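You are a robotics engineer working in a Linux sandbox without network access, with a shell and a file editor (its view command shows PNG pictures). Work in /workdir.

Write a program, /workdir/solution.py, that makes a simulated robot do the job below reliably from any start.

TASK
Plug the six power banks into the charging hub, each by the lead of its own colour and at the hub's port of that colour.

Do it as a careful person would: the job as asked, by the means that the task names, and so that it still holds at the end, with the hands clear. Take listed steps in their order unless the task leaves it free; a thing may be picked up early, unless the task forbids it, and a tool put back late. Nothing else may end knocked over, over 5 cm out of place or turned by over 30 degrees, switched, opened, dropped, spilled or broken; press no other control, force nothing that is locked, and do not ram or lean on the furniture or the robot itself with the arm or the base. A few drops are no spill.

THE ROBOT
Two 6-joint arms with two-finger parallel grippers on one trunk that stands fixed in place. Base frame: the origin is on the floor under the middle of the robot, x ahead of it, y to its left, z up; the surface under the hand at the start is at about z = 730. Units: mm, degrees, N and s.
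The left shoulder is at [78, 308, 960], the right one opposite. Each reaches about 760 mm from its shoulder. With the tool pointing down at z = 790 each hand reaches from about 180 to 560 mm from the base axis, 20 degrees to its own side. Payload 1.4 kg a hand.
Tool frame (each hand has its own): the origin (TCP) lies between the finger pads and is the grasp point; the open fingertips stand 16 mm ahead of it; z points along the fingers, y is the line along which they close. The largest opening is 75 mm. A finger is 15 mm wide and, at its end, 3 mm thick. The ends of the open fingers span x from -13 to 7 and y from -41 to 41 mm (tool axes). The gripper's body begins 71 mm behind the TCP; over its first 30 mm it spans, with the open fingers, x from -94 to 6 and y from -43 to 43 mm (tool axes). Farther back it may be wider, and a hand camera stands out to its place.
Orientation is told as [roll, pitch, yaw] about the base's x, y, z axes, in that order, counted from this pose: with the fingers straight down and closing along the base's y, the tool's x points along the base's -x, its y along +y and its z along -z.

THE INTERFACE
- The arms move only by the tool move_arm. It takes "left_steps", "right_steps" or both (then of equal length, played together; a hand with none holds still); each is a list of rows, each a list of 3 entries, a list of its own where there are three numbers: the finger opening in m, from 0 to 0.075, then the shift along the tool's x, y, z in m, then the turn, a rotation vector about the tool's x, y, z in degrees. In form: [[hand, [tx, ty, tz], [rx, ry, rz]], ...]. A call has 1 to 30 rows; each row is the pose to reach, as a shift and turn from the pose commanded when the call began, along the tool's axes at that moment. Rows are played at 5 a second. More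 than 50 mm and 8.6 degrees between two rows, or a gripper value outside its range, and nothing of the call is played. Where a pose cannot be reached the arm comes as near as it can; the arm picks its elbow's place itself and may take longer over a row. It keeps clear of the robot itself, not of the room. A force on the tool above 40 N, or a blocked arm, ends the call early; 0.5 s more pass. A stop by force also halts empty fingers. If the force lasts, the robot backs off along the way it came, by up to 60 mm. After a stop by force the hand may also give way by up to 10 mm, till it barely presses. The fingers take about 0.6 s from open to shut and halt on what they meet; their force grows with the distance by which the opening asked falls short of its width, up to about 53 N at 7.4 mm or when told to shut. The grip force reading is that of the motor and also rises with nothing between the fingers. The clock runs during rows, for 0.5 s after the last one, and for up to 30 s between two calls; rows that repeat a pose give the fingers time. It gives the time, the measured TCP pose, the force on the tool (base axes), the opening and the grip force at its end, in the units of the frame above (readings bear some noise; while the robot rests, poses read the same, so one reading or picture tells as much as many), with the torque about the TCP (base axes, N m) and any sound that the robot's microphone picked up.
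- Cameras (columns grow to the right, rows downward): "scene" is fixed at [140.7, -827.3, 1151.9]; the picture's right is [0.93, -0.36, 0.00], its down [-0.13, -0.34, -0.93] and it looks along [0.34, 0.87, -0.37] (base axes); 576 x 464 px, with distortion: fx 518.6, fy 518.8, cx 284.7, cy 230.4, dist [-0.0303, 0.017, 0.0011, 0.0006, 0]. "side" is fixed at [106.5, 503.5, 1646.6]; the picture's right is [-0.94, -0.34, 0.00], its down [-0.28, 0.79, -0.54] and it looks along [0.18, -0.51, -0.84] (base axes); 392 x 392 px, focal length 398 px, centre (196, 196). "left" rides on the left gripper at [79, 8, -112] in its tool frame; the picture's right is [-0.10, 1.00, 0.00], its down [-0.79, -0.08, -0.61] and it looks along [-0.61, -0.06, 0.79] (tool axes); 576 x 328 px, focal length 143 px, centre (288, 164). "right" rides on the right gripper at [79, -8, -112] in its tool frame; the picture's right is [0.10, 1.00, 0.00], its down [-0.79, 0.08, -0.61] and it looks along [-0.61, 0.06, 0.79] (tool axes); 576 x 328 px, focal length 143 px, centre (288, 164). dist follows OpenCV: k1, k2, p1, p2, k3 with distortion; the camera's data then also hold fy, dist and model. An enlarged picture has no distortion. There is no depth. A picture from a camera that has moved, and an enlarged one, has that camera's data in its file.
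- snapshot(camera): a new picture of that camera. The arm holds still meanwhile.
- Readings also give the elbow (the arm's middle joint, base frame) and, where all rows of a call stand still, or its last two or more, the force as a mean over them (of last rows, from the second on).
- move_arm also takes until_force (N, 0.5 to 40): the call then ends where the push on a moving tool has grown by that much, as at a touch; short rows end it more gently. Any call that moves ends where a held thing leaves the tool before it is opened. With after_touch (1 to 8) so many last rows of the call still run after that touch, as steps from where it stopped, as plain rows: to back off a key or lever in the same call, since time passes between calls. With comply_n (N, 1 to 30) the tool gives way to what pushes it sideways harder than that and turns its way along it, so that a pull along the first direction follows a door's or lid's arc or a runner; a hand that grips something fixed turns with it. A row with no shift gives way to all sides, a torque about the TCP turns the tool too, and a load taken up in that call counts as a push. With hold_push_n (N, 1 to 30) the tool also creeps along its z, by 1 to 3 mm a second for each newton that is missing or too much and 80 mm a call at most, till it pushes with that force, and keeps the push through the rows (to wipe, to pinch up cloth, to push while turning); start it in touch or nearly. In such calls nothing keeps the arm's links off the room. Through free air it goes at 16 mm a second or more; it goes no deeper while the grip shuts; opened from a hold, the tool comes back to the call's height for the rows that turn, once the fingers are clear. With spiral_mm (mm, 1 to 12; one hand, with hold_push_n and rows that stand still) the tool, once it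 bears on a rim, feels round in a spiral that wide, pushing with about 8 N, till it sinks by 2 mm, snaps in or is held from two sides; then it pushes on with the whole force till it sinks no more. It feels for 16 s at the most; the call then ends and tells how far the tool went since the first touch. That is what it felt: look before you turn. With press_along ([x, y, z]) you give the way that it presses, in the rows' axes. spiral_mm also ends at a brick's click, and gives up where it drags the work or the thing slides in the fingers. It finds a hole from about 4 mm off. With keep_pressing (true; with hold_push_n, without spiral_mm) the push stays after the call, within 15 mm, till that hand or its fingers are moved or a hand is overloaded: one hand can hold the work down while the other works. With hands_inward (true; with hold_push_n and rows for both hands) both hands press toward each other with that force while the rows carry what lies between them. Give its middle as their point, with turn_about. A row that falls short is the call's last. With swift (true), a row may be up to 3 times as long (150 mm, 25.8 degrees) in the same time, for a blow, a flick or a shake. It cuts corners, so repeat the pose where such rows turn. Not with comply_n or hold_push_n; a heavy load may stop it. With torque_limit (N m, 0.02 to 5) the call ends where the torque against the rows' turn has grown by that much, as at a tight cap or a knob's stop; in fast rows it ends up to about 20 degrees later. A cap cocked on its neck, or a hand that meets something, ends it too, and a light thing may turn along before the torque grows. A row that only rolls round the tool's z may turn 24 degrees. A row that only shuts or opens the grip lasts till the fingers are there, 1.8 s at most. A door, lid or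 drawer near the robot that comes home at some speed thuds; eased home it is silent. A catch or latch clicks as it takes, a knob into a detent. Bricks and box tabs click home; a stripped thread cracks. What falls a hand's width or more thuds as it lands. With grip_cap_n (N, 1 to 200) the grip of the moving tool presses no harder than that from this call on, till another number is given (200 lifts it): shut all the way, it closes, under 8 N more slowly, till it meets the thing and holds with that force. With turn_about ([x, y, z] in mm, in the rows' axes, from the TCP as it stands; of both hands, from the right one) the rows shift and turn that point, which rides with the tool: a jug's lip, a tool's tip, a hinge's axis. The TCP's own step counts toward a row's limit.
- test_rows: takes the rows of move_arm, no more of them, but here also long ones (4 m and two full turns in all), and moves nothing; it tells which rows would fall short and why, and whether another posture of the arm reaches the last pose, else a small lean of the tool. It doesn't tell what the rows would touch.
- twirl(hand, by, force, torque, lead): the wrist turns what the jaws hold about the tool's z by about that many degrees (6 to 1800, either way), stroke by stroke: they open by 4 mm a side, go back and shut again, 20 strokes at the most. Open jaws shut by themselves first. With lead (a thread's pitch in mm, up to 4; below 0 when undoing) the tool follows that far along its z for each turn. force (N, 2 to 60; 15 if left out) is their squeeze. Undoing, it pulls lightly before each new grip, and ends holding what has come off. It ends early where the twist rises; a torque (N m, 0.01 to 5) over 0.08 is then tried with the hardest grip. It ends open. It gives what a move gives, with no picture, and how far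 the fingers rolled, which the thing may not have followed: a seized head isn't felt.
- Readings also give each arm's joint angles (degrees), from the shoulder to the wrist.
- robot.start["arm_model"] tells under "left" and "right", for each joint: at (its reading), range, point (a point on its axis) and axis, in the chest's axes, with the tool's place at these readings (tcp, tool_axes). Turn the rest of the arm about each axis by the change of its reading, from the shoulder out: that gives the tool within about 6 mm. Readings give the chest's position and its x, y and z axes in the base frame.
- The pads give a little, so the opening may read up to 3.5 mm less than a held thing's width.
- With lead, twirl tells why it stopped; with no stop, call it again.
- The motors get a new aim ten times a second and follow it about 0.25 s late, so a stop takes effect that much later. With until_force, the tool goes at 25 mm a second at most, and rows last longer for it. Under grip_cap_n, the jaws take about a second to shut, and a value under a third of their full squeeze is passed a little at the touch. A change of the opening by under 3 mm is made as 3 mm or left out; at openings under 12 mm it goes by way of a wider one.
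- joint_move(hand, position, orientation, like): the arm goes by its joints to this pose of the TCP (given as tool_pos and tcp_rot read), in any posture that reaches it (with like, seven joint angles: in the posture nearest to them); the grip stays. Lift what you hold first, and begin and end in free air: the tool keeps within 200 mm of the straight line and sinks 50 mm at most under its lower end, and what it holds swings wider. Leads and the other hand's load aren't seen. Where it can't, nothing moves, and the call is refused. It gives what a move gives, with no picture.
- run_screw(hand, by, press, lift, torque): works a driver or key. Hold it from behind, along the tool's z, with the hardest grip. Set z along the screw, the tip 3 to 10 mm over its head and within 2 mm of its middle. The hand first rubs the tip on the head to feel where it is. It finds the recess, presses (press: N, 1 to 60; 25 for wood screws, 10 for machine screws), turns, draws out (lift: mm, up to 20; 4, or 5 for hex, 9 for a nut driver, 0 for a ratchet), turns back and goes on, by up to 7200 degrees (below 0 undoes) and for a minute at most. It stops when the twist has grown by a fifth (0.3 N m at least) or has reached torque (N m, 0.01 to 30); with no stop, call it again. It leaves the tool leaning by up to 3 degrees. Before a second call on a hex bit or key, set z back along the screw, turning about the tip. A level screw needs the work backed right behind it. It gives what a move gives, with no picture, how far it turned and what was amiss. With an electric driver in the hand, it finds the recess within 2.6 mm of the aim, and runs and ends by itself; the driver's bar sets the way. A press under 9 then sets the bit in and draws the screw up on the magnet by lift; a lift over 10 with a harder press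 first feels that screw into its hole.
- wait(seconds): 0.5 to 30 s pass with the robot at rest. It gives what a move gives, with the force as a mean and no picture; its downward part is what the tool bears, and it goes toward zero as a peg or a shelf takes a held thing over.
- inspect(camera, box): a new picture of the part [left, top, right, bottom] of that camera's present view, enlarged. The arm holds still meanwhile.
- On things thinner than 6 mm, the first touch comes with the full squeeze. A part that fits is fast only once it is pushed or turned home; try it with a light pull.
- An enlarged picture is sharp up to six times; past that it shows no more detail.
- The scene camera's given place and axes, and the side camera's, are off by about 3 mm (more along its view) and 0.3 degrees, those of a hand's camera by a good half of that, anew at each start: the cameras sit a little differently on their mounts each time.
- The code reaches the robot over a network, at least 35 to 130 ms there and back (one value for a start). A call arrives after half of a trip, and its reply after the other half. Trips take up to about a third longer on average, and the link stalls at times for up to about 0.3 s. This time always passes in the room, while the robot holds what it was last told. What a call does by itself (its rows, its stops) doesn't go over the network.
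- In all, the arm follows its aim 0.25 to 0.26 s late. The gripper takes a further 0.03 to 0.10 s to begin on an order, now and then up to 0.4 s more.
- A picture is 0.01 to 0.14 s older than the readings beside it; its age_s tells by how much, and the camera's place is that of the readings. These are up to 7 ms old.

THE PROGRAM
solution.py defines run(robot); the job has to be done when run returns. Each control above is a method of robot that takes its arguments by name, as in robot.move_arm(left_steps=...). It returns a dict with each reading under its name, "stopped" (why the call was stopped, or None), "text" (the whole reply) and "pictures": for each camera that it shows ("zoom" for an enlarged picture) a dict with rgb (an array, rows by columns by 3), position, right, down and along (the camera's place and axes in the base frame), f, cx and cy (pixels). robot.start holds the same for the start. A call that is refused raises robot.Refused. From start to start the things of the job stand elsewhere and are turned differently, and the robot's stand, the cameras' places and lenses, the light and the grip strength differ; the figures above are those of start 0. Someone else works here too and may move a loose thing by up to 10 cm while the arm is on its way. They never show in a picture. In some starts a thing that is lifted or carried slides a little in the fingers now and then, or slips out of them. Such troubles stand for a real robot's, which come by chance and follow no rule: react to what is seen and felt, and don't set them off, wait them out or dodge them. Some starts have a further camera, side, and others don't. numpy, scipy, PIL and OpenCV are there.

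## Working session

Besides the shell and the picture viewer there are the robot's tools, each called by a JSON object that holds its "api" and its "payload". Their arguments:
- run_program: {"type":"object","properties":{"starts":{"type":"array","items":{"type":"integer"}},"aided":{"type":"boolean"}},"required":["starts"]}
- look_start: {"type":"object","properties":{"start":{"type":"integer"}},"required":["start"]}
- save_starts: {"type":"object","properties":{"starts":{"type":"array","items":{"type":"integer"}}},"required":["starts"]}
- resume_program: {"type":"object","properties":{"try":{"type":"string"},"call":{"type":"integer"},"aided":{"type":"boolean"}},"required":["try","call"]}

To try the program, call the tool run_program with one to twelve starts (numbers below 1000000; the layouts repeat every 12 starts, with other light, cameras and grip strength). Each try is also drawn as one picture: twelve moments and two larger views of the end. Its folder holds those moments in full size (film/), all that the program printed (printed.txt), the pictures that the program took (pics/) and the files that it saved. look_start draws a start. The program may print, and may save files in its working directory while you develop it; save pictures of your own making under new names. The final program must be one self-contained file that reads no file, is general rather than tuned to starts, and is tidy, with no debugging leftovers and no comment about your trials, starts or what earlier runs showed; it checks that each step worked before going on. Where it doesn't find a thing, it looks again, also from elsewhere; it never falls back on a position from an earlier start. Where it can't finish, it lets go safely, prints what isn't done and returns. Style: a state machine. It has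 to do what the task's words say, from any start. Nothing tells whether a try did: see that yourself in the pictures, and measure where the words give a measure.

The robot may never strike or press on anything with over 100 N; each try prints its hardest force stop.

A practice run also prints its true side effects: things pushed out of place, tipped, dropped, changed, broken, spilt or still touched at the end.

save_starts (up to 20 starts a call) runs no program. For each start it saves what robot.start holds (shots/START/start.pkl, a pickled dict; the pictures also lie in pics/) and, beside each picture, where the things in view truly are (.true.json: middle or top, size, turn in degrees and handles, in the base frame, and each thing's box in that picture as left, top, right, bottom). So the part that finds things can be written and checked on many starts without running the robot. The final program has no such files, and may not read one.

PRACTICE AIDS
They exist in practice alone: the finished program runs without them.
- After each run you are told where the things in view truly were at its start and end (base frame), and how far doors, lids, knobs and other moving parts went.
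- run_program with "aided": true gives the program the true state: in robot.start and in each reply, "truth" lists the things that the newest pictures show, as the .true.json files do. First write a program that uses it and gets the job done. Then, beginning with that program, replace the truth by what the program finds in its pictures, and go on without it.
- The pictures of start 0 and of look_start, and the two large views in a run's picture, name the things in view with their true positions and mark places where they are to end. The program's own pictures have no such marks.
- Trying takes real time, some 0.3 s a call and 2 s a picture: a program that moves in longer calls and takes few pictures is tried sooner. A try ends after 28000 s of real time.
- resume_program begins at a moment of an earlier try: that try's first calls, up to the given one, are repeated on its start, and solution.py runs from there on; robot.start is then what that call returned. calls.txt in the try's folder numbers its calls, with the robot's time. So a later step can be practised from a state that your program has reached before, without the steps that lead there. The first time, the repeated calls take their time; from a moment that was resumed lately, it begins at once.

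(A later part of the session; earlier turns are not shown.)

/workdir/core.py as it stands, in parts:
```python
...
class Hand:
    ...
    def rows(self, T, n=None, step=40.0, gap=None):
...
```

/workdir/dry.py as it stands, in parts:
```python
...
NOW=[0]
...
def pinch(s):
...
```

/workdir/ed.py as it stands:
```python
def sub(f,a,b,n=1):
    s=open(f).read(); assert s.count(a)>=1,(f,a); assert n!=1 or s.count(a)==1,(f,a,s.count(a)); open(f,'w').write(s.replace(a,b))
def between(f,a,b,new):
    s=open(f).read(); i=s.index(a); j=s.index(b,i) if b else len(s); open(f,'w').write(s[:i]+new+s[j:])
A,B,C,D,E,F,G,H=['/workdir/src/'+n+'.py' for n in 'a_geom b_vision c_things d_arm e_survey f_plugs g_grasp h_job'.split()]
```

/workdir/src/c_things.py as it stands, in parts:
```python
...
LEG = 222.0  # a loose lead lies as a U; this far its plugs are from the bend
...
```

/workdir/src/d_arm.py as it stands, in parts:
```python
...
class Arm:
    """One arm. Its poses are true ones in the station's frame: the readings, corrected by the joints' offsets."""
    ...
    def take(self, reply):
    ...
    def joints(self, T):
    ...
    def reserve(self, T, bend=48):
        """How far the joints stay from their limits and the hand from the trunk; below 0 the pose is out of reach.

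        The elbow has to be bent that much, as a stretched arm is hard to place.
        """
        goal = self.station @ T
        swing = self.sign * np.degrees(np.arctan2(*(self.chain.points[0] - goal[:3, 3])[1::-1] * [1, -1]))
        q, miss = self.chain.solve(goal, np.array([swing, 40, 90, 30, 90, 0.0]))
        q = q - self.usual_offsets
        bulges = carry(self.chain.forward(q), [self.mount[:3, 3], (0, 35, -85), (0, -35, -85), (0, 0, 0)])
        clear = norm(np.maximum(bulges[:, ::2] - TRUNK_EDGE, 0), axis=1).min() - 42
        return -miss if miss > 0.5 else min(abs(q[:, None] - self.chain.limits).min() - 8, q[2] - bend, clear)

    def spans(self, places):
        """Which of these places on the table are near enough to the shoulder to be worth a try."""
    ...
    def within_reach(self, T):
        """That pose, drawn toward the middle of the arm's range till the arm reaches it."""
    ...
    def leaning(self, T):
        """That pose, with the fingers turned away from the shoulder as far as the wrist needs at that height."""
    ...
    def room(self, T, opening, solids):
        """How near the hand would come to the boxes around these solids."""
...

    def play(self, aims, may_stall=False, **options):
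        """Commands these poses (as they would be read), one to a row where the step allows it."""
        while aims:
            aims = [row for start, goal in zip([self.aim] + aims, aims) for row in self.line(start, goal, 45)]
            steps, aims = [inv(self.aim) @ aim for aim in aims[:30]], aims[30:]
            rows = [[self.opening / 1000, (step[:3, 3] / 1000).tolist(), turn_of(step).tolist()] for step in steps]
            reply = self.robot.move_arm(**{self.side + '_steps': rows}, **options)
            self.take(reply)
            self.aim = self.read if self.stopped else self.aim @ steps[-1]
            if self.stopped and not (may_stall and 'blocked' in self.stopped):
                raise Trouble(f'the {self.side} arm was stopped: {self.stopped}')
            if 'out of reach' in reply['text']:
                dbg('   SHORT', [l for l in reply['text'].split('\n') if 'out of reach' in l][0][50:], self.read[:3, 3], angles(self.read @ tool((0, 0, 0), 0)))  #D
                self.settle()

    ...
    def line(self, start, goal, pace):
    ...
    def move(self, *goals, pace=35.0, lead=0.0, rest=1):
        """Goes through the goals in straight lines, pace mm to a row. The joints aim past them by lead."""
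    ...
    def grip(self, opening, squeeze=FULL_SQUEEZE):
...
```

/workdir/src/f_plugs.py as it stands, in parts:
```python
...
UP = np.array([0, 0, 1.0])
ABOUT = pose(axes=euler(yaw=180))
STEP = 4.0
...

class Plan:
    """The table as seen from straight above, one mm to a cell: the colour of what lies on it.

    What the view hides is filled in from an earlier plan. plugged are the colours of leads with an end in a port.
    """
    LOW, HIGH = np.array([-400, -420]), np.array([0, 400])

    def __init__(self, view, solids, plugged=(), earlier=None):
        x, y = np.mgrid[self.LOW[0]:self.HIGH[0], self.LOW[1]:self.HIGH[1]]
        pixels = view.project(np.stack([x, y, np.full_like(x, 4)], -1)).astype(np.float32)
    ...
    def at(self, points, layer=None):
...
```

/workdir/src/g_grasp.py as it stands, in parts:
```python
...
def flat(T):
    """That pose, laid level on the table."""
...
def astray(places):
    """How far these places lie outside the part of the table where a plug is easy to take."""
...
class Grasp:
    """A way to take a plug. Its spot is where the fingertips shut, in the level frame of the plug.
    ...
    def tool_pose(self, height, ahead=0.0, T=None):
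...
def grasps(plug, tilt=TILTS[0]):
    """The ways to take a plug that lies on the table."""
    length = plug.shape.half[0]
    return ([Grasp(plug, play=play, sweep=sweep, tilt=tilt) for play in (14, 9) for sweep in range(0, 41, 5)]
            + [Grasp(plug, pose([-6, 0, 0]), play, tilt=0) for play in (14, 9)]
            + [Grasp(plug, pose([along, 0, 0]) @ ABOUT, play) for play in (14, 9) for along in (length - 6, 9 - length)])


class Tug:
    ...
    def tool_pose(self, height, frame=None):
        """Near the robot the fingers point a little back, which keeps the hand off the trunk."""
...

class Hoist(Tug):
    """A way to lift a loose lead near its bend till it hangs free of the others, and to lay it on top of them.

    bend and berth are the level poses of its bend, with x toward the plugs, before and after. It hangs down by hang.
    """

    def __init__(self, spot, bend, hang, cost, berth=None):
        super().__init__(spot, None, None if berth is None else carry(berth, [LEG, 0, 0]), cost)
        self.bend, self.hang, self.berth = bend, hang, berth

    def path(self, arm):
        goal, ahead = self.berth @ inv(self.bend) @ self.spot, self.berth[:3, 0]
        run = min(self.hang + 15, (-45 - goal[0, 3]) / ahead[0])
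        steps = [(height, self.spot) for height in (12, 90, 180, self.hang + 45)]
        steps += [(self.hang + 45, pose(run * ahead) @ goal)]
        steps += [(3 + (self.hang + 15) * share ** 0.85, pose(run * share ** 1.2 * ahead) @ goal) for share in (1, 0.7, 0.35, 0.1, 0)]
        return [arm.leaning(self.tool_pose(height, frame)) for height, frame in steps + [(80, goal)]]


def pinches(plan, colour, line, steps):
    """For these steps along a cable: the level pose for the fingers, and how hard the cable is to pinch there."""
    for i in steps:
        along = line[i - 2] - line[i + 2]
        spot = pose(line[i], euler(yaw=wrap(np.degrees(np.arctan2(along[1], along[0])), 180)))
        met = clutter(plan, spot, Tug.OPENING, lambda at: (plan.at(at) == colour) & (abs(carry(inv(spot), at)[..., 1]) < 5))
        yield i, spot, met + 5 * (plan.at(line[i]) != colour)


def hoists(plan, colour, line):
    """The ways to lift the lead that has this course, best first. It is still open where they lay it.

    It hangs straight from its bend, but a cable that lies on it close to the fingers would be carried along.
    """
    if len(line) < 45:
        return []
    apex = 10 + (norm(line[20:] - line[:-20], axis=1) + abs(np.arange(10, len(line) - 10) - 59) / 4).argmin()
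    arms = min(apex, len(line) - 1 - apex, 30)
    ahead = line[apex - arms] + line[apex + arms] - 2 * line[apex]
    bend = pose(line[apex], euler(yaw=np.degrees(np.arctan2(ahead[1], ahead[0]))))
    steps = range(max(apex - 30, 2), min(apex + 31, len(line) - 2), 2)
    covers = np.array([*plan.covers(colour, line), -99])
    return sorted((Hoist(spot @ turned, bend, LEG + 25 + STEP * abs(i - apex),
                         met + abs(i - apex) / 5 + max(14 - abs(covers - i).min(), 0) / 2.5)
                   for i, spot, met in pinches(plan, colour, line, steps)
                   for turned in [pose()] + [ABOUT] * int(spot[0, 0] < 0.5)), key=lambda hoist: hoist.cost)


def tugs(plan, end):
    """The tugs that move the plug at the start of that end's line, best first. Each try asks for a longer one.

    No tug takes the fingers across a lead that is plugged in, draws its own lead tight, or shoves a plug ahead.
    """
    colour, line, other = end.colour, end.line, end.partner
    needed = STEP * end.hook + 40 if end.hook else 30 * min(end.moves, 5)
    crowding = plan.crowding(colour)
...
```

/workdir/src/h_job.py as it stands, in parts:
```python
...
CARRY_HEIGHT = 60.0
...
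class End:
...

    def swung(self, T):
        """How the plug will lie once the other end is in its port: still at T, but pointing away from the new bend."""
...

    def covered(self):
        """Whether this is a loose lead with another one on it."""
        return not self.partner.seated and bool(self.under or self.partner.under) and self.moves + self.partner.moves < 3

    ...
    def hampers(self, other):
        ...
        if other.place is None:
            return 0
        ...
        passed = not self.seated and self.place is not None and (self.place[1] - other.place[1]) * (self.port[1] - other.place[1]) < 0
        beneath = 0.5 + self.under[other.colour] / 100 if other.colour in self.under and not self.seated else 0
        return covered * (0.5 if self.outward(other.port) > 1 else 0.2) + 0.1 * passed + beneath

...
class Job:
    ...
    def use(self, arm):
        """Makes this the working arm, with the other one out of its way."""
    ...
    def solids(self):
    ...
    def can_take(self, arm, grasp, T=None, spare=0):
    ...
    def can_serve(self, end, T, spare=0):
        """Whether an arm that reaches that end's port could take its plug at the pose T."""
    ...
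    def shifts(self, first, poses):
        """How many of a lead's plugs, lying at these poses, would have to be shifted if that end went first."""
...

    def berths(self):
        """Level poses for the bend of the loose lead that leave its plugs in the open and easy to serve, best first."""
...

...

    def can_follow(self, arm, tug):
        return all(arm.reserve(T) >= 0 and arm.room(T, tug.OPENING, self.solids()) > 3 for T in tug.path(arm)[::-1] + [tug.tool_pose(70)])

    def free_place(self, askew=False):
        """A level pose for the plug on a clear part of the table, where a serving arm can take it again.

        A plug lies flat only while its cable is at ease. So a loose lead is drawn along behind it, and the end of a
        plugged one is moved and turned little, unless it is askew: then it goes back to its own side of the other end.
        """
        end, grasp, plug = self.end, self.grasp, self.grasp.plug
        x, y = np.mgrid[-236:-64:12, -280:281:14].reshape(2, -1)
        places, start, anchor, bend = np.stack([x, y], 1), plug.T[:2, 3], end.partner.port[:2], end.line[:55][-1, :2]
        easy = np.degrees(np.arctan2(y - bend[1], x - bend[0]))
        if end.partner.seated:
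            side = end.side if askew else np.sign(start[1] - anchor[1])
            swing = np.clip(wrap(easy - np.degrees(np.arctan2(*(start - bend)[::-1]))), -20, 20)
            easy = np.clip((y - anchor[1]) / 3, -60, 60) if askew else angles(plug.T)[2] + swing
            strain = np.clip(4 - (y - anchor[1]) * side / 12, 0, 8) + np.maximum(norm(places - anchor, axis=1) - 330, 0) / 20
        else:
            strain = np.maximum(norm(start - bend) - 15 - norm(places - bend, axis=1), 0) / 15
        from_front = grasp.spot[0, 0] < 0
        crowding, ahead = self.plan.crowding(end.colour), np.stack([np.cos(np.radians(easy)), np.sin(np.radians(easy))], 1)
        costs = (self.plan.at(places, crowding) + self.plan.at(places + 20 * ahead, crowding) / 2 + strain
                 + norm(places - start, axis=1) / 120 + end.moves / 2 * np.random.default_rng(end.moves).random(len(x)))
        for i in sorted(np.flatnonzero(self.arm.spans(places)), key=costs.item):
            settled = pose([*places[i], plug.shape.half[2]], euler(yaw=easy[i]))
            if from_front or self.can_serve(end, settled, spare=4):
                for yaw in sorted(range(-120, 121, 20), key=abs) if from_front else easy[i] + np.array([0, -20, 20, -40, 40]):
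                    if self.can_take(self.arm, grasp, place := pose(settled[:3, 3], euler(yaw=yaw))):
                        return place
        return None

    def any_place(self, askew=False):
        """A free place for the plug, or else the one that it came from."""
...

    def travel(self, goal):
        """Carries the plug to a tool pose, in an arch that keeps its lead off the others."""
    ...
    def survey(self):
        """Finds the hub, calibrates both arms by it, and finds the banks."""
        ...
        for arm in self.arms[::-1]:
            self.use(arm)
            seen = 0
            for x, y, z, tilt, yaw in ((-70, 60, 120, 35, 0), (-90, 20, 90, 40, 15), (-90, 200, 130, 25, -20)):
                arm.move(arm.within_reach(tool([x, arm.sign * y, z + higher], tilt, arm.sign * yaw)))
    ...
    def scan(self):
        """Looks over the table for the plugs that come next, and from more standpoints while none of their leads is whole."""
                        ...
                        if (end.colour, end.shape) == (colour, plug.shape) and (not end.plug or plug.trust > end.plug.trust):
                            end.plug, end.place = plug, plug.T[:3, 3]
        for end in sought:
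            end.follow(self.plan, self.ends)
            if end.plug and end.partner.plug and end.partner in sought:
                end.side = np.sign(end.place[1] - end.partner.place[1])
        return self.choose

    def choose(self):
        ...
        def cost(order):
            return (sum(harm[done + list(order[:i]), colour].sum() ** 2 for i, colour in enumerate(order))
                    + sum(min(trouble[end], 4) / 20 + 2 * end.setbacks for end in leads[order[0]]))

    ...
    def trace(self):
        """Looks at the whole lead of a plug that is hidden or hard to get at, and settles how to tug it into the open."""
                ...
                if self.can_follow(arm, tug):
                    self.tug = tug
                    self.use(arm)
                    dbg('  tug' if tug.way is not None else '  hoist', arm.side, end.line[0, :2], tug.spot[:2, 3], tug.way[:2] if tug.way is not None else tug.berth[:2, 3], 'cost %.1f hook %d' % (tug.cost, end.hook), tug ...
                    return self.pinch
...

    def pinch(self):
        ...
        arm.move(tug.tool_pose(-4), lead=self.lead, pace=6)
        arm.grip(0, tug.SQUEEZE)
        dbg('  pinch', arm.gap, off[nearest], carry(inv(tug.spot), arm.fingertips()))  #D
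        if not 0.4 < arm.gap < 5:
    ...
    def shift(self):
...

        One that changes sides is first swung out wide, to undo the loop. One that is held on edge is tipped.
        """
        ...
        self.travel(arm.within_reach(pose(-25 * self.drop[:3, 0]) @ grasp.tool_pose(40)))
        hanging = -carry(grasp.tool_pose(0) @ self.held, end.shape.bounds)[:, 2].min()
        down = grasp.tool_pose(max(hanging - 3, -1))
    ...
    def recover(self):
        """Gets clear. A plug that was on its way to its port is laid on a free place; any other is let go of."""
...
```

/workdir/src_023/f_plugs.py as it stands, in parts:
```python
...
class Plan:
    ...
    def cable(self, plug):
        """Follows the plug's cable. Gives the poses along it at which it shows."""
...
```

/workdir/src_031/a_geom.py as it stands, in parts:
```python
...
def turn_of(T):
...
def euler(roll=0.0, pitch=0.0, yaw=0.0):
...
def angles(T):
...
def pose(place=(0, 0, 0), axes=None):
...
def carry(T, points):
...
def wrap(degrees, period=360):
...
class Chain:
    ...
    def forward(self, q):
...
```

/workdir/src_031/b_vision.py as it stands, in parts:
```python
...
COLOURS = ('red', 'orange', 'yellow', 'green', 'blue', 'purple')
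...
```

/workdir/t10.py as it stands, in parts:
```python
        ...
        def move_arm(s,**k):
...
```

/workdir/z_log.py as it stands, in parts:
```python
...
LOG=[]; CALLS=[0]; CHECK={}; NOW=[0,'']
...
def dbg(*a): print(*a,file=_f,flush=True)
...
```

```bash
cd /workdir && cp -r src src_033 && cat > /tmp/p2.py <<'EOF'
import sys; sys.path.insert(0,'/workdir')
from ed import *
# arm
sub(D,"(0, 35, -85), (0, -35, -85), (0, 0, 0)])","(0, 35, -85), (0, -35, -85), (-70, 0, -80), (0, 0, 0)])")
sub(D,'''    def play(self, aims, may_stall=False, **options):
''','''    def rows(self, aims):
        steps = [inv(self.aim) @ aim for aim in aims]
        return {self.side + '_steps': [[self.opening / 1000, (step[:3, 3] / 1000).tolist(), turn_of(step).tolist()] for step in steps]}

    def can_go(self, *goals):
        """Asks the robot whether the arm would get through these poses."""
        return 'fall short' not in self.robot.test_rows(**self.rows([self.chain.forward(self.joints(T)) for T in goals]))['text']

    def play(self, aims, may_stall=False, **options):
''')
between(D,"            steps, aims = [inv(self.aim) @ aim","            if self.stopped and not",'''            now, aims = aims[:30], aims[30:]
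            reply = self.robot.move_arm(**self.rows(now), **options)
            self.take(reply)
            self.aim = self.read if self.stopped else now[-1]
''')
# turning
sub(F,'''class Plan:
    """The table''','''def turning(line):
    """By how many degrees a course turns to the left in all."""
    x, y = np.diff(line[:, :2], axis=0).T
    return wrap(np.diff(np.degrees(np.arctan2(y, x)))).sum()


class Plan:
    """The table''')
# grasps
sub(G,"            + [Grasp(plug, pose([-6, 0, 0]), play, tilt=0) for play in (14, 9)]","            + [Grasp(plug, turned @ pose([-6, 0, 0]), play, tilt=0) for play in (14, 9) for turned in (pose(), ABOUT)]")
between(G,"class Hoist(Tug):","def pinches(",'''class Hoist(Tug):
    """A way to lift a loose lead near its bend till it hangs free of the others, and to lay it on top of them.

    bend is the level pose at the fingers with x into the bend, and berth is where that is laid.
    plugs are the places of its two plugs in that frame, once it is.
    """

    def __init__(self, spot, bend, plugs, covered, cost, berth=None):
        super().__init__(spot, None, None if berth is None else carry(berth, plugs[0]), cost)
        self.bend, self.plugs, self.covered, self.berth = bend, plugs, covered, berth

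    def path(self, arm):
        """A lead that lay on it may ride up on a plug. To shed that, the plugs are set down and tipped over it."""
        short, long = np.sort(self.plugs[:, 0]) + 25
        goal, ahead = self.berth @ inv(self.bend) @ self.spot, self.berth[:3, 0]
        run = min(long + 15, (-45 - goal[0, 3]) / ahead[0])
        steps = [(height, self.spot) for height in (12, 90, 180, long + 25)]
        if self.covered and self.spot[0, 3] < -150:
            past = pose([80, 0, 0]) @ self.spot
            steps += [(short - 10, self.spot), (short - 70, past), (long + 45, past)]
        steps += [(long + 45, pose(run * ahead) @ goal)]
        steps += [(3 + (long + 15) * share ** 0.85, pose(run * share ** 1.2 * ahead) @ goal) for share in (1, 0.7, 0.35, 0.1, 0)]
        return [arm.leaning(self.tool_pose(height, frame)) for height, frame in steps + [(80, goal)]]


''')
between(G,"    arms = min(apex, len(line)","def tugs(",'''    side = 1 if turning(line[max(apex - 30, 0):apex + 30]) > 0 else -1
    covers, found = np.array(list(plan.covers(colour, line))), []
    for i, spot, met in pinches(plan, colour, line, range(max(apex - 26, 2), min(apex + 27, len(line) - 2), 2)):
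        along, more = line[i + 2] - line[i - 2], STEP * (i - apex)
        bend = pose(line[i], euler(yaw=np.degrees(np.arctan2(along[1], along[0])) + 90 * side))
        plugs = np.array([[LEG + more, 22 * side, 0], [LEG - more, -22 * side, 0]])
        cost = met + abs(more) / 20 + (14 - abs(covers - i).min(initial=14)) / 2.5
        found += [Hoist(spot @ turned, bend, plugs, len(covers) > 0, cost) for turned in (pose(), ABOUT)]
    return sorted(found, key=lambda hoist: hoist.cost)


''')
# job
between(H,"    def swung(self, T):","    def covered(self):",'''    def at_ease(self, places):
        """The yaws that the plug takes at these places while the other end is in its port: away from the lead's bend."""
        apart = places[..., :2] - self.partner.port[:2] + [30, 0]
        sideways = np.arccos(np.minimum(norm(apart, axis=-1) / 400, 1)) * np.sign(apart[..., 1])
        return wrap(np.degrees(np.arctan2(apart[..., 1], apart[..., 0]) - sideways))

    def swung(self, T):
        """How the plug that lies at T will lie once the other end is in its port."""
        if abs(T[1, 3] - self.partner.port[1]) < 70:
            return pose([45, 0, 0]) @ T
        return pose(T[:3, 3], euler(yaw=np.clip(self.at_ease(T[:3, 3]), -80, 80)))

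    def easy_side(self):
        """The side of the other end's port to which the plug can go without being twisted by its cable."""
        if abs(angles(self.plug.T)[2]) < 100:
            return np.sign(self.place[1] - self.partner.port[1])
        turned = turning(self.line)
        return self.side if abs(turned) < 45 else np.sign(turned * (180 - abs(turned)))

''')
sub(H,"self.moves + self.partner.moves < 3","self.moves + self.partner.moves < 4")
sub(H,"        beneath = 0.5 + self.under[other.colour] / 100 if other.colour in self.under and not self.seated else 0\n",
"        beneath = np.interp(self.under[other.colour], [0, 45, 56], [0.6, 1, 2]) if other.colour in self.under and not self.seated else 0\n")
between(H,"    def berths(self):","    def can_follow(self",'''    def berths(self, hoist):
        """That hoist, to places that leave the lead's plugs in the open and easy to serve."""
        end, crowding = self.end, self.plan.crowding(self.end.colour)
        costs = {}
        for x, y, yaw in product(range(-330, -229, 20), range(-280, 281, 20), range(-60, 61, 15)):
            places = carry(pose([x, y, 0], euler(yaw=yaw)), np.r_[hoist.plugs - [20, 0, 0], hoist.plugs + [5, 0, 0]])
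            costs[x, y, yaw] = (self.plan.at(places, crowding).sum() / 2 + astray(places).max() / 6 + abs(yaw) / 30
                                + abs(y - hoist.spot[1, 3]) / 150)
        for x, y, yaw in sorted(costs, key=costs.get)[:80]:
            berth = pose([x, y, 0], euler(yaw=yaw))
            poses = {each: berth @ pose(place + each.shape.half * UP) for each, place in zip((end, end.partner), hoist.plugs)}
            cost = hoist.cost + costs[x, y, yaw] + 1.5 * min(self.shifts(first, poses) for first in poses)
            yield from (Hoist(hoist.spot @ turned, hoist.bend, hoist.plugs, hoist.covered, cost, berth) for turned in (pose(), ABOUT))

    def ways_to_free(self):
        """The ways to get the plug into the open, best first. A loose lead is hoisted if it can be, else tugged."""
        end, chance = self.end, np.random.default_rng(self.setbacks)

        def rank(way):
            return way.cost + min(end.setbacks, 3) * chance.random()

        if not end.partner.seated and end.moves < 6:
            for hoist in sorted(hoists(self.plan, end.colour, end.line), key=rank):
                if hoist.cost < 8 and any(arm.reserve(hoist.tool_pose(70, hoist.spot @ turned)) >= 0
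                                          for arm, turned in product(self.arms, (pose(), ABOUT))):
                    yield from sorted(self.berths(hoist), key=rank)
        yield from sorted((tug for tug in tugs(self.plan, end)[:600] if tug.cost < 8 or not end.hook), key=rank)

''')
sub(G,"        found += [Hoist(spot @ turned, bend, plugs, len(covers) > 0, cost) for turned in (pose(), ABOUT)]\n","        found.append(Hoist(spot, bend, plugs, len(covers) > 0, cost))\n")
between(H,"    def can_follow(self","    def any_place(",'''    def can_follow(self, arm, tug):
        path = [tug.tool_pose(70), tug.tool_pose(0)] + tug.path(arm)
        return (all(arm.reserve(T) >= 0 and arm.room(T, tug.OPENING, self.solids()) > 3 for T in path[:2] + path[:1:-1])
                and self.use(arm).can_go(*path))

    def free_place(self, askew=False):
        """A level pose for the plug on a clear part of the table, where a serving arm can take it again.

        A plug lies flat only while its cable is at ease. So a loose lead is drawn along behind it, and the end of a
        plugged one stays on its side of the other end, unless it is askew: then it goes back to where it first lay.
        """
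        end, grasp, arm = self.end, self.grasp, self.arm
        x, y = np.mgrid[-236:-64:12, -280:281:14].reshape(2, -1)
        places, start, anchor, bend = np.stack([x, y], 1), grasp.plug.T[:2, 3], end.partner.port[:2], end.line[:55][-1, :2]
        if end.partner.seated:
            side, easy = end.side if askew else end.easy_side(), end.at_ease(places)
            strain = np.clip(6 - (y - anchor[1]) * side / 12, 0, 10) + np.maximum(norm(places - anchor, axis=1) - 330, 0) / 20
        else:
            easy = np.degrees(np.arctan2(y - bend[1], x - bend[0]))
            strain = np.maximum(norm(start - bend) - 15 - norm(places - bend, axis=1), 0) / 15
        crowding, ahead = self.plan.crowding(end.colour), np.stack([np.cos(np.radians(easy)), np.sin(np.radians(easy))], 1)
        costs = (self.plan.at(places, crowding) + self.plan.at(places + 20 * ahead, crowding) / 2 + strain
                 + norm(places - start, axis=1) / 120 + end.moves / 2 * np.random.default_rng(end.moves).random(len(x)))
        for i in sorted(np.flatnonzero(arm.spans(places)), key=costs.item)[:200]:
            settled = pose([*places[i], end.shape.half[2]], euler(yaw=easy[i]))
            for off in (0, -20, 20, -40, 40) if self.can_serve(end, settled, spare=4) else ():
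                place = settled @ pose(axes=euler(yaw=off))
                halfway = between(grasp.tool_pose(CARRY_HEIGHT), grasp.tool_pose(CARRY_HEIGHT, T=place), 0.5)
                if self.can_take(arm, grasp, place) and arm.reserve(halfway) >= 0:
                    return place
        return None

''')
sub(H,'''                            end.plug, end.place = plug, plug.T[:3, 3]
        for end in sought:
''','''                            end.plug, end.place = plug, plug.T[:3, 3]
            for end in sought:
                if end.plug and (twin := end.partner.plug) and end.partner in sought and norm(end.place - end.partner.place) < 10:
                    end.plug = end.plug if end.plug.trust > twin.trust else None
        for end in sought:
''')
sub(H,'''            if end.plug and end.partner.plug and end.partner in sought:
                end.side = np.sign(end.place[1] - end.partner.place[1])
''','''            if end.partner in sought and len(end.line) > 75:
                end.side = np.sign(turning(end.line))
                end.partner.side = -end.side
''')
sub(H,"min(trouble[end], 4) / 20 + 2 * end.setbacks for end","min(trouble[end], 4) / 20 + 2 * max(end.setbacks - 2, 0) for end")
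sub(H,'''                self.use(arm)
                self.drop = None if direct else self.free_place()
''','''                if not self.use(arm).can_go(*(grasp.tool_pose(height, grasp.sweep) for height in (90, 0))):
                    continue
                self.drop = None if direct else self.free_place()
''')
sub(H,'''                    self.tug = tug
                    self.use(arm)
''','''                    self.tug = tug
''')
sub(H,"'hang %d yaw %d>%d spot %d' % (tug.hang,","'hang %d yaw %d>%d spot %d' % (tug.plugs[0, 0],")
sub(H,'''        arm.grip(0, tug.SQUEEZE)
''','''        arm.grip(0, 5 * tug.SQUEEZE)
        arm.grip(0, tug.SQUEEZE)
''')
between(H,'''        One that changes sides is first swung''','''        hanging = -carry(''','''        One that changes sides is first swung out wide, to undo the loop. One that is turned far comes in from high up,
        so that the bend falls behind it. One that is held on edge is tipped.
        """
        arm, grasp, end = self.arm, self.grasp, self.end
        sides = np.sign(np.array([grasp.plug.T[1, 3], self.drop[1, 3]]) - end.partner.port[1])
        height = np.interp(abs(angles(inv(self.drop) @ flat(grasp.plug.T))[2]), [30, 90], [40, 190])
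        grasp.plug.T = self.drop
        if end.partner.seated and sides[0] != sides[1]:
            self.travel(arm.within_reach(pose([0, 120 * sides[1], 0]) @ grasp.tool_pose(CARRY_HEIGHT)))
        self.travel(arm.within_reach(arm.leaning(pose(-0.6 * height * self.drop[:3, 0]) @ grasp.tool_pose(height))))
''')
EOF
python /tmp/p2.py && cat dry.py && python dry.py | tail -5
```

```text
# dry run of the state machine on logged pictures, to catch exceptions
import dev,collections,traceback
from dev import *
L=logof('023_start3'); seen=collections.Counter()
dev.LOG=L; dev.dbg=(lambda *a:print(*a)) if len(sys.argv)>1 else (lambda *a:None); dev.mark=lambda *a:''
class Stop(Exception): pass
def cp(job,state):
    seen[state.__name__]+=1
    if sum(seen.values())>N[0]: raise Stop
dev.checkpoint=cp
def play(s,aims,may_stall=False,**k):
    s.aim=s.read=aims[-1]; s.q=s.chain.solve(s.read,s.q)[0]; s.sounds.add('snap')
    s.gap=s.opening or (2 if J.tug and J.end and NOW[0] else J.grasp.width-1 if J.grasp else 0)
NOW=[0]
def look(s,target,zoom):
    cam=(s.where()@s.mount)[:3,3]
    i=min(POOL,key=lambda i:norm(L[i]['T'][:3,3]-cam)+30*abs(L[i]['f']/143-zoom)); v=view_of(L[i]); v.n=i; return v
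Arm.play=play; Arm.look=look; Arm.register=lambda *a,**k:True
_p=Job.pinch
def pinch(s):
    NOW[0]=1
    try: return _p(s)
    finally: NOW[0]=0
Job.pinch=pinch
import builtins; dev.print=lambda *a:seen.update(['T:'+a[0].split(':')[-1][:28]])
for POOL,seated,n in ((range(8,22),'',25),(range(144,151),'brpy',40),(range(192,198),'brpyo',25)):
    r=Fake(3); r.Refused=KeyError; J=Job(r); N=[sum(seen.values())+n]
    for a in J.arms: a.station=L[20]['station']
    J.arm=J.arms[1]
    for port,c,b in zip(HUB_PORTS,(3,4,0,5,2,1),(220,-175,265,-265,175,-220)):
        p=End(c,LARGE,port),End(c,SMALL,b); p[0].partner,p[1].partner=p[::-1]; J.ends+=p
        for e in p: e.seated=COLOURS[c][0] in seated
    J.station.hub_colours=[3,4,0,5,2,1]; J.station.bank_ports=dict(zip((0,3,2,4,1,5),BANK_PORTS))
    for e,a,t in product(J.ends,J.arms,TILTS[::-1]):
        if a.reserve(e.port_grasp(8,t).tool_pose(0),bend=38)>=0: e.tilts[a]=t
    J.reviewed=len(seated)<5
    try: J.run(J.scan)
    except Stop: pass
    except Exception: traceback.print_exc()
print(dict(seen))
{'scan': 4, 'choose': 4, 'study': 3, 'T: it is not where it was seen': 1, 'recover': 1, 'trace': 3}Traceback (most recent call last):
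  File "/workdir/dry.py", line 37, in <module>
    try: J.run(J.scan)
         ~~~~~^^^^^^^^
  File "/workdir/src/h_job.py", line 117, in run
    state = state()
  File "/workdir/src/h_job.py", line 518, in trace
    if self.can_follow(arm, tug):
       ~~~~~~~~~~~~~~~^^^^^^^^^^
  File "/workdir/src/h_job.py", line 218, in can_follow
    and self.use(arm).can_go(*path))
        ~~~~~~~~~~~~~~~~~~~~^^^^^^^
  File "/workdir/src/d_arm.py", line 111, in can_go
    return 'fall short' not in self.robot.test_rows(**self.rows([self.chain.forward(self.joints(T)) for T in goals]))['text']
                               ^^^^^^^^^^^^^^^^^^^^
AttributeError: 'Fake' object has no attribute 'test_rows'
Traceback (most recent call last):
  File "/workdir/dry.py", line 37, in <module>
    try: J.run(J.scan)
         ~~~~~^^^^^^^^
  File "/workdir/src/h_job.py", line 117, in run
    state = state()
  File "/workdir/src/h_job.py", line 518, in trace
    if self.can_follow(arm, tug):
       ~~~~~~~~~~~~~~~^^^^^^^^^^
  File "/workdir/src/h_job.py", line 218, in can_follow
    and self.use(arm).can_go(*path))
        ~~~~~~~~~~~~~~~~~~~~^^^^^^^
  File "/workdir/src/d_arm.py", line 111, in can_go
    return 'fall short' not in self.robot.test_rows(**self.rows([self.chain.forward(self.joints(T)) for T in goals]))['text']
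                               ^^^^^^^^^^^^^^^^^^^^
AttributeError: 'Fake' object has no attribute 'test_rows'
Traceback (most recent call last):
  File "/workdir/dry.py", line 37, in <module>
    try: J.run(J.scan)
         ~~~~~^^^^^^^^
  File "/workdir/src/h_job.py", line 117, in run
    state = state()
  File "/workdir/src/h_job.py", line 518, in trace
    if self.can_follow(arm, tug):
       ~~~~~~~~~~~~~~~^^^^^^^^^^
  File "/workdir/src/h_job.py", line 218, in can_follow
    and self.use(arm).can_go(*path))
        ~~~~~~~~~~~~~~~~~~~~^^^^^^^
  File "/workdir/src/d_arm.py", line 111, in can_go
    return 'fall short' not in self.robot.test_rows(**self.rows([self.chain.forward(self.joints(T)) for T in goals]))['text']
                               ^^^^^^^^^^^^^^^^^^^^
AttributeError: 'Fake' object has no attribute 'test_rows'
```

```bash
cd /workdir && cat > /tmp/p3.py <<'EOF'
import sys; sys.path.insert(0,'/workdir')
from ed import *
between(H,"            for hoist in sorted(hoists(self.plan","        yield from sorted((tug for",'''            lifts = [hoist for hoist in hoists(self.plan, end.colour, end.line) if hoist.cost < 8 and any(
                arm.reserve(hoist.tool_pose(70, hoist.spot @ turned)) >= 0 for arm, turned in product(self.arms, (pose(), ABOUT)))]
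            for hoist in sorted(lifts, key=rank)[:5]:
                yield from sorted(self.berths(hoist), key=rank)
''')
sub('/workdir/dry.py',"Arm.play=play;","Arm.play=play; Arm.can_go=lambda s,*g:bool(s.rows(g));")
EOF
python /tmp/p3.py; time python dry.py | tail -5
cat > x4.py <<'EOF'
WANT={3:'pgo',11:'yrb',4:'yrb',10:'ybo',2:'byp',9:'ypb'}
def EXPERIMENT(job,state):
    job.survey(); job.scan()
    def pull():
        arm,tug=job.arm,job.tug
        *path,above=tug.path(arm)
        shots=[]
        for part in (path[:4],path[4:6],path[6:7],path[7:8],path[8:]) if len(path)>12 else (path[:4],path[4:5],path[5:6],path[6:8],path[8:]):
            arm.move(*part,lead=job.lead,pace=12); dbg('   gap',arm.gap)
            p=job.robot.inspect(camera='scene',box=[130,30,576,389])['pictures']['zoom']['rgb']; shots.append(p)
        cv2.imwrite('hoist%d.jpg'%len(done),np.concatenate(shots,1)[...,::-1])
        arm.grip(tug.OPENING); arm.move(above,pace=25,rest=0)
    done=[]
    for k in range(3):
        dbg('under',' '.join(COLOURS[e.colour][0]+e.shape.name[0].upper()+''.join(COLOURS[c][0]+str(n) for c,n in e.under.items()) for e in job.ends if e.under))
        c=sorted([e for e in job.ends if e.plug and e.covered() and e.colour not in done],key=lambda e:'ypbrog'.index(COLOURS[e.colour][0]))
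        if not c: break
        job.end=c[0]; done.append(job.end.colour); NOW[1]='trace'
        try:
            s=job.trace()
            if s==job.pinch and job.pinch() and job.tug.way is None: pull()
        except Trouble as t: dbg('TROUBLE',t); job.recover()
        job.end=None; NOW[1]='scan'; n=len(LOG); job.scan(); dbg('scan',n,len(LOG)-1)
EOF
python mk.py x4.py
```

```text
{'scan': 15, 'choose': 14, 'study': 10, 'T: it is not where it was seen': 2, 'recover': 13, 'trace': 11, 'pinch': 11, 'pull': 4, 'T: its cable slipped out of th': 4, 'hover': 2, 'descend': 1, 'T: its cable is not where it w': 7}
real	0m53.132s
user	0m50.790s
sys	0m2.584s
```

{"api": "run_program", "payload": {"starts": [3,4,10,11]}}

```text
start 3: the program ran to its end; ended at 237 s after 147 calls; force stops 0; side effects: none; picture: runs/035_start3/film.png
truly, at the start (base frame, mm): orange lead middle [291.0, 216.0, 732.0]; orange large plug middle [412.0, 243.0, 734.0], turned -67.0 degrees; orange small plug middle [394.0, 284.0, 734.0], turned -67.0 degrees; red lead middle [358.0, 222.0, 734.0]; red large plug middle [483.0, 196.0, 734.0], turned -129.0 degrees; red small plug middle [455.0, 162.0, 734.0], turned -129.0 degrees; blue lead middle [380.0, 39.0, 732.0]; blue large plug middle [504.0, 32.0, 734.0], turned -83.0 degrees; blue small plug middle [498.0, 76.0, 734.0], turned -83.0 degrees; yellow lead middle [373.0, -64.0, 732.0]; yellow large plug middle [486.0, -12.0, 734.0], turned -75.0 degrees; yellow small plug middle [497.0, -54.0, 734.0], turned -75.0 degrees; purple lead middle [313.0, -164.0, 734.0]; purple large plug middle [440.0, -161.0, 735.0], turned -77.0 degrees; purple small plug middle [422.0, -107.0, 734.0], turned -81.0 degrees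; green lead middle [353.0, -189.0, 733.0]
truly, at the end (base frame, mm): orange lead middle [291.0, 216.0, 732.0]; orange large plug middle [412.0, 244.0, 734.0], turned -70.0 degrees; orange small plug middle [394.0, 284.0, 734.0], turned -67.0 degrees; red lead middle [358.0, 229.0, 734.0]; red large plug middle [483.0, 196.0, 734.0], turned -129.0 degrees; red small plug middle [451.0, 164.0, 734.0], turned -126.0 degrees; blue lead middle [380.0, 39.0, 732.0]; blue large plug middle [504.0, 32.0, 734.0], turned -83.0 degrees; blue small plug middle [498.0, 76.0, 734.0], turned -83.0 degrees; yellow lead middle [373.0, -64.0, 732.0]; yellow large plug middle [486.0, -12.0, 734.0], turned -75.0 degrees; yellow small plug middle [497.0, -54.0, 734.0], turned -75.0 degrees; purple lead middle [305.0, -160.0, 732.0]; purple large plug middle [424.0, -178.0, 734.0], turned -73.0 degrees; purple small plug middle [425.0, -103.0, 734.0], turned -79.0 degrees; green lead middle [265.0, -137.0, 733.0]

start 4: the program ran to its end; ended at 162 s after 106 calls; force stops 0; side effects: none; picture: runs/035_start4/film.png
truly, at the start (base frame, mm): orange lead middle [296.0, 288.0, 732.0]; orange large plug middle [400.0, 220.0, 734.0], turned -113.0 degrees; orange small plug middle [417.0, 261.0, 734.0], turned -113.0 degrees; red lead middle [271.0, 121.0, 732.0]; red large plug middle [393.0, 144.0, 734.0], turned -90.0 degrees; red small plug middle [393.0, 100.0, 734.0], turned -90.0 degrees; blue lead middle [382.0, 77.0, 734.0]; blue large plug middle [499.0, 113.0, 734.0], turned -62.0 degrees; blue small plug middle [479.0, 152.0, 734.0], turned -62.0 degrees; yellow lead middle [357.0, 10.0, 732.0]; yellow large plug middle [478.0, -15.0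, 734.0], turned -112.0 degrees; yellow small plug middle [462.0, -56.0, 734.0], turned -112.0 degrees; purple lead middle [334.0, -215.0, 732.0]; purple large plug middle [449.0, -182.0, 734.0], turned -69.0 degrees; purple small plug middle [436.0, -139.0, 734.0], turned -59.0 degrees; green lead middle [286.0, -306.0, 732.0]
truly, at the end (base frame, mm): orange lead middle [296.0, 288.0, 732.0]; orange large plug middle [400.0, 220.0, 734.0], turned -113.0 degrees; orange small plug middle [417.0, 261.0, 734.0], turned -113.0 degrees; red lead middle [271.0, 121.0, 732.0]; red large plug middle [393.0, 143.0, 734.0], turned -90.0 degrees; red small plug middle [393.0, 100.0, 734.0], turned -90.0 degrees; blue lead middle [379.0, 83.0, 733.0]; blue large plug middle [499.0, 113.0, 734.0], turned -63.0 degrees; blue small plug middle [479.0, 152.0, 734.0], turned -63.0 degrees; yellow lead middle [318.0, -31.0, 732.0]; yellow large plug middle [441.0, -78.0, 734.0], turned -119.0 degrees; yellow small plug middle [405.0, -107.0, 734.0], turned -115.0 degrees; purple lead middle [334.0, -215.0, 732.0]; purple large plug middle [449.0, -182.0, 734.0], turned -69.0 degrees; purple small plug middle [436.0, -139.0, 734.0], turned -59.0 degrees; green lead middle [286.0, -306.0, 732.0]

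start 10: the program ran to its end; ended at 253 s after 161 calls; force stops 0; side effects: none; picture: runs/035_start10/film.png
truly, at the start (base frame, mm): orange lead middle [367.0, 261.0, 732.0]; orange large plug middle [489.0, 278.0, 734.0], turned -73.0 degrees; orange small plug middle [477.0, 320.0, 734.0], turned -72.0 degrees; red lead middle [284.0, 209.0, 733.0]; red large plug middle [402.0, 195.0, 735.0], turned -109.0 degrees; red small plug middle [398.0, 152.0, 734.0], turned -108.0 degrees; blue lead middle [354.0, 60.0, 735.0]; blue large plug middle [478.0, 73.0, 734.0], turned -75.0 degrees; blue small plug middle [464.0, 116.0, 734.0], turned -75.0 degrees; yellow lead middle [321.0, 41.0, 732.0]; yellow large plug middle [445.0, 9.0, 734.0], turned -114.0 degrees; yellow small plug middle [417.0, -33.0, 734.0], turned -109.0 degrees; purple lead middle [332.0, -36.0, 734.0]; purple large plug middle [415.0, -129.0, 734.0], turned -128.0 degrees; purple small plug middle [441.0, -94.0, 734.0], turned -128.0 degrees; green lead middle [297.0, -274.0, 733.0]
truly, at the end (base frame, mm): orange lead middle [367.0, 261.0, 732.0]; orange large plug middle [489.0, 278.0, 734.0], turned -73.0 degrees; orange small plug middle [477.0, 320.0, 734.0], turned -72.0 degrees; red lead middle [284.0, 209.0, 733.0]; red large plug middle [402.0, 195.0, 735.0], turned -109.0 degrees; red small plug middle [398.0, 152.0, 734.0], turned -108.0 degrees; blue lead middle [339.0, -22.0, 733.0]; blue large plug middle [467.0, -83.0, 734.0], turned -122.0 degrees; blue small plug middle [438.0, -34.0, 734.0], turned -109.0 degrees; yellow lead middle [327.0, 85.0, 732.0]; yellow large plug middle [438.0, 25.0, 734.0], turned -121.0 degrees; yellow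 small plug middle [411.0, 0.0, 734.0], turned -119.0 degrees; purple lead middle [302.0, -53.0, 733.0]; purple large plug middle [384.0, -138.0, 734.0], turned -120.0 degrees; purple small plug middle [426.0, -97.0, 734.0], turned -117.0 degrees; green lead middle [297.0, -274.0, 733.0]

start 11: the program ran to its end; ended at 239 s after 205 calls; force stops 0; side effects: none; picture: runs/035_start11/film.png
truly, at the start (base frame, mm): orange lead middle [303.0, 241.0, 733.0]; orange large plug middle [430.0, 238.0, 735.0], turned -84.0 degrees; orange small plug middle [418.0, 274.0, 734.0], turned -88.0 degrees; red lead middle [346.0, 214.0, 733.0]; red large plug middle [464.0, 187.0, 734.0], turned -118.0 degrees; red small plug middle [451.0, 144.0, 734.0], turned -114.0 degrees; blue lead middle [335.0, 51.0, 733.0]; blue large plug middle [455.0, 54.0, 734.0], turned -73.0 degrees; blue small plug middle [452.0, 100.0, 734.0], turned -79.0 degrees; yellow lead middle [296.0, -5.0, 733.0]; yellow large plug middle [419.0, -32.0, 734.0], turned -108.0 degrees; yellow small plug middle [401.0, -63.0, 734.0], turned -105.0 degrees; purple lead middle [354.0, -189.0, 732.0]; purple large plug middle [473.0, -155.0, 734.0], turned -64.0 degrees; purple small plug middle [454.0, -116.0, 734.0], turned -64.0 degrees; green lead middle [349.0, -286.0, 732.0]
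truly, at the end (base frame, mm): orange lead middle [303.0, 241.0, 733.0]; orange large plug middle [430.0, 238.0, 735.0], turned -84.0 degrees; orange small plug middle [418.0, 274.0, 734.0], turned -88.0 degrees; red lead middle [346.0, 214.0, 733.0]; red large plug middle [464.0, 187.0, 734.0], turned -118.0 degrees; red small plug middle [451.0, 144.0, 734.0], turned -114.0 degrees; blue lead middle [313.0, -56.0, 733.0]; blue large plug middle [419.0, -33.0, 735.0], turned -59.0 degrees; blue small plug middle [424.0, 26.0, 734.0], turned -61.0 degrees; yellow lead middle [297.0, -101.0, 732.0]; yellow large plug middle [440.0, -71.0, 734.0], turned -101.0 degrees; yellow small plug middle [387.0, -127.0, 734.0], turned -71.0 degrees; purple lead middle [317.0, -241.0, 733.0]; purple large plug middle [438.0, -212.0, 734.0], turned -65.0 degrees; purple small plug middle [420.0, -174.0, 734.0], turned -69.0 degrees; green lead middle [349.0, -286.0, 732.0]
```

```bash
cd /workdir && for d in runs/035*; do echo == $d; grep -v "gap" $d/out.txt | cut -c1-200; done
```

```text
== runs/035_start10
under bLp58 bSp62 pSb45 yLb36 ySp37b44 oLr59 oSr58
  hoist left [-85.3 -41.8] [-290.3 46.9] [-290.0 40.0] cost 2.4 hook 37 [-93.7 -47.9] hang 214 yaw -59>-29 spot 30 #17
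  pinch 3.1 [-3.0 2.1 0.0] [0.2 -3.4 7.7]
scan 19 25
under bLy36p56 bSy48 pSb47 oLr59 oSr58
  hoist right [-115.3 -179.9] [-285.4 -59.4] [-310.0 -60.0] cost 2.5 hook 0 [-149.5 -178.1] hang 198 yaw 12>-29 spot 102 #27
  pinch 3.1 [-1.5 -0.4 0.0] [2.6 -3.6 3.5]
scan 29 35
under bLy30p56 bSy45p62 oLr60 oSr56
  hoist right [-84.2 27.9] [-294.3 -2.7] [-290.0 -40.0] cost 6.1 hook 29 [-88.0 -182.1] hang 246 yaw -33>-29 spot 56 #37
  pinch 3.4 [3.2 2.7 0.0] [0.8 -0.7 4.9]
scan 39 45
real 384s cpu 22s calls 161 sim 253
== runs/035_start11
under bLy44 rLo27 rSo48 yLb49 oSr40
  hoist right [-111.9 -30.7] [-306.4 -3.5] [-310.0 -140.0] cost 4.3 hook 0 [-87.2 14.1] hang 270 yaw 61>29 spot -28 #17
  pinch 2.7 [-0.2 3.3 0.0] [-0.8 0.2 5.7]
scan 19 25
under rLo28 rSo48 pSb4 yLb3 oSr38
  hoist right [-57.2 -155.4] [-262.6 -233.1] [-290.0 -280.0] cost 1.6 hook 0 [-86.7 -188.1] hang 222 yaw 25>29 spot -64 #27
  pinch 3.0 [-0.1 -2.7 0.0] [1.6 6.3 4.0]
scan 29 35
under gLp53 bLp57 bSp62 rLo28 rSo48 yLb3 oSr39
  hoist right [-109.7 34.1] [-90.3 -157.6] [-310.0 -100.0] cost 2.2 hook 0 [-113.7 -12.1] hang 214 yaw 97>29 spot 7 #37
  pinch 3.2 [0.8 0.1 0.0] [2.3 -0.6 0.5]
scan 39 45
real 398s cpu 29s calls 205 sim 239
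== runs/035_start3
under gLp57 gSp62 pLg39 pSg36 oLr26 oSr35
  hoist right [-88.9 -161.9] [-313.0 -190.9] [-310.0 -180.0] cost 0.8 hook 40 [-89.9 -143.8] hang 222 yaw 17>14 spot -72 #17
  pinch 2.2 [-2.9 -7.0 0.0] [-0.5 8.1 3.1]
scan 19 25
under gSp59 oLr23 oSr34
  tug left [-121.7 242.7] [-246.8 190.2] [-41.4 -154.5] cost 0.1 hook 24 [-203.0 141.7]  #27
  pinch 3.1 [-1.1 0.3 0.0] [2.0 -3.1 1.4]
scan 29 35
under gLp62 gSp57 oLr22 oSr33
  hoist right [-73.6 -204.2] [-249.9 -173.8] [-330.0 -100.0] cost 6.2 hook 22 [-175.2 -163.9] hang 166 yaw -94>-29 spot -4 #37
  pinch 3.1 [2.4 -1.6 0.0] [1.1 1.4 3.3]
scan 39 45
real 335s cpu 35s calls 147 sim 237
== runs/035_start4
under bSr39 yLb49
  hoist right [-52.1 -15.9] [-269.2 27.9] [-310.0 20.0] cost 2.2 hook 0 [-99.8 -75.9] hang 230 yaw 15>-29 spot 105 #17
  pinch 3.1 [-0.8 -3.9 0.0] [3.3 -4.6 5.8]
scan 19 25
under rSb20
  tug left [-137.4 145.7] [-185.2 143.8] [-40.0 0.0] cost -3.3 hook 0 [-177.3 144.9]  #27
  pinch 2.9 [-3.4 1.6 0.0] [2.4 -1.3 2.5]
scan 29 35
under rSb18
real 211s cpu 26s calls 106 sim 162
```

```bash
cd /workdir && wc -l src/*.py && cat mk.py && python dry.py | tail -5
```

```text
   86 src/a_geom.py
  205 src/b_vision.py
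   73 src/c_things.py
  173 src/d_arm.py
   83 src/e_survey.py
  191 src/f_plugs.py
  194 src/g_grasp.py
  811 src/h_job.py
 1816 total
# python mk.py [final] [max=N] [res=rundir:call] [X.py]
import sys,glob,pickle,base64
s=''.join(open(f).read() for f in sorted(glob.glob('/workdir/src/[a-y]_*.py')))
if 'final' in sys.argv:
    s=''.join(l for l in s.splitlines(True) if not l.rstrip().endswith('#D'))
else:
    s+=open('/workdir/z_log.py').read()
    for a in sys.argv[1:]:
        if a.startswith('max='): s+='MAXCALLS=%s\n'%a[4:]
        elif a.startswith('res='):
            d,c=a[4:].split(':'); C=pickle.load(open(glob.glob('/workdir/runs/%s*/check.pkl'%d)[0],'rb'))
            s+='RESUME=(%s,"%s")\n'%(c,base64.b64encode(C[int(c)]).decode())
        else: s+=open(a).read()
compile(s,'solution.py','exec'); open('/workdir/solution.py','w').write(s)
{'scan': 15, 'choose': 14, 'study': 10, 'T: it is not where it was seen': 2, 'recover': 13, 'trace': 11, 'pinch': 11, 'pull': 4, 'T: its cable slipped out of th': 4, 'hover': 2, 'descend': 1, 'T: its cable is not where it w': 7}
```

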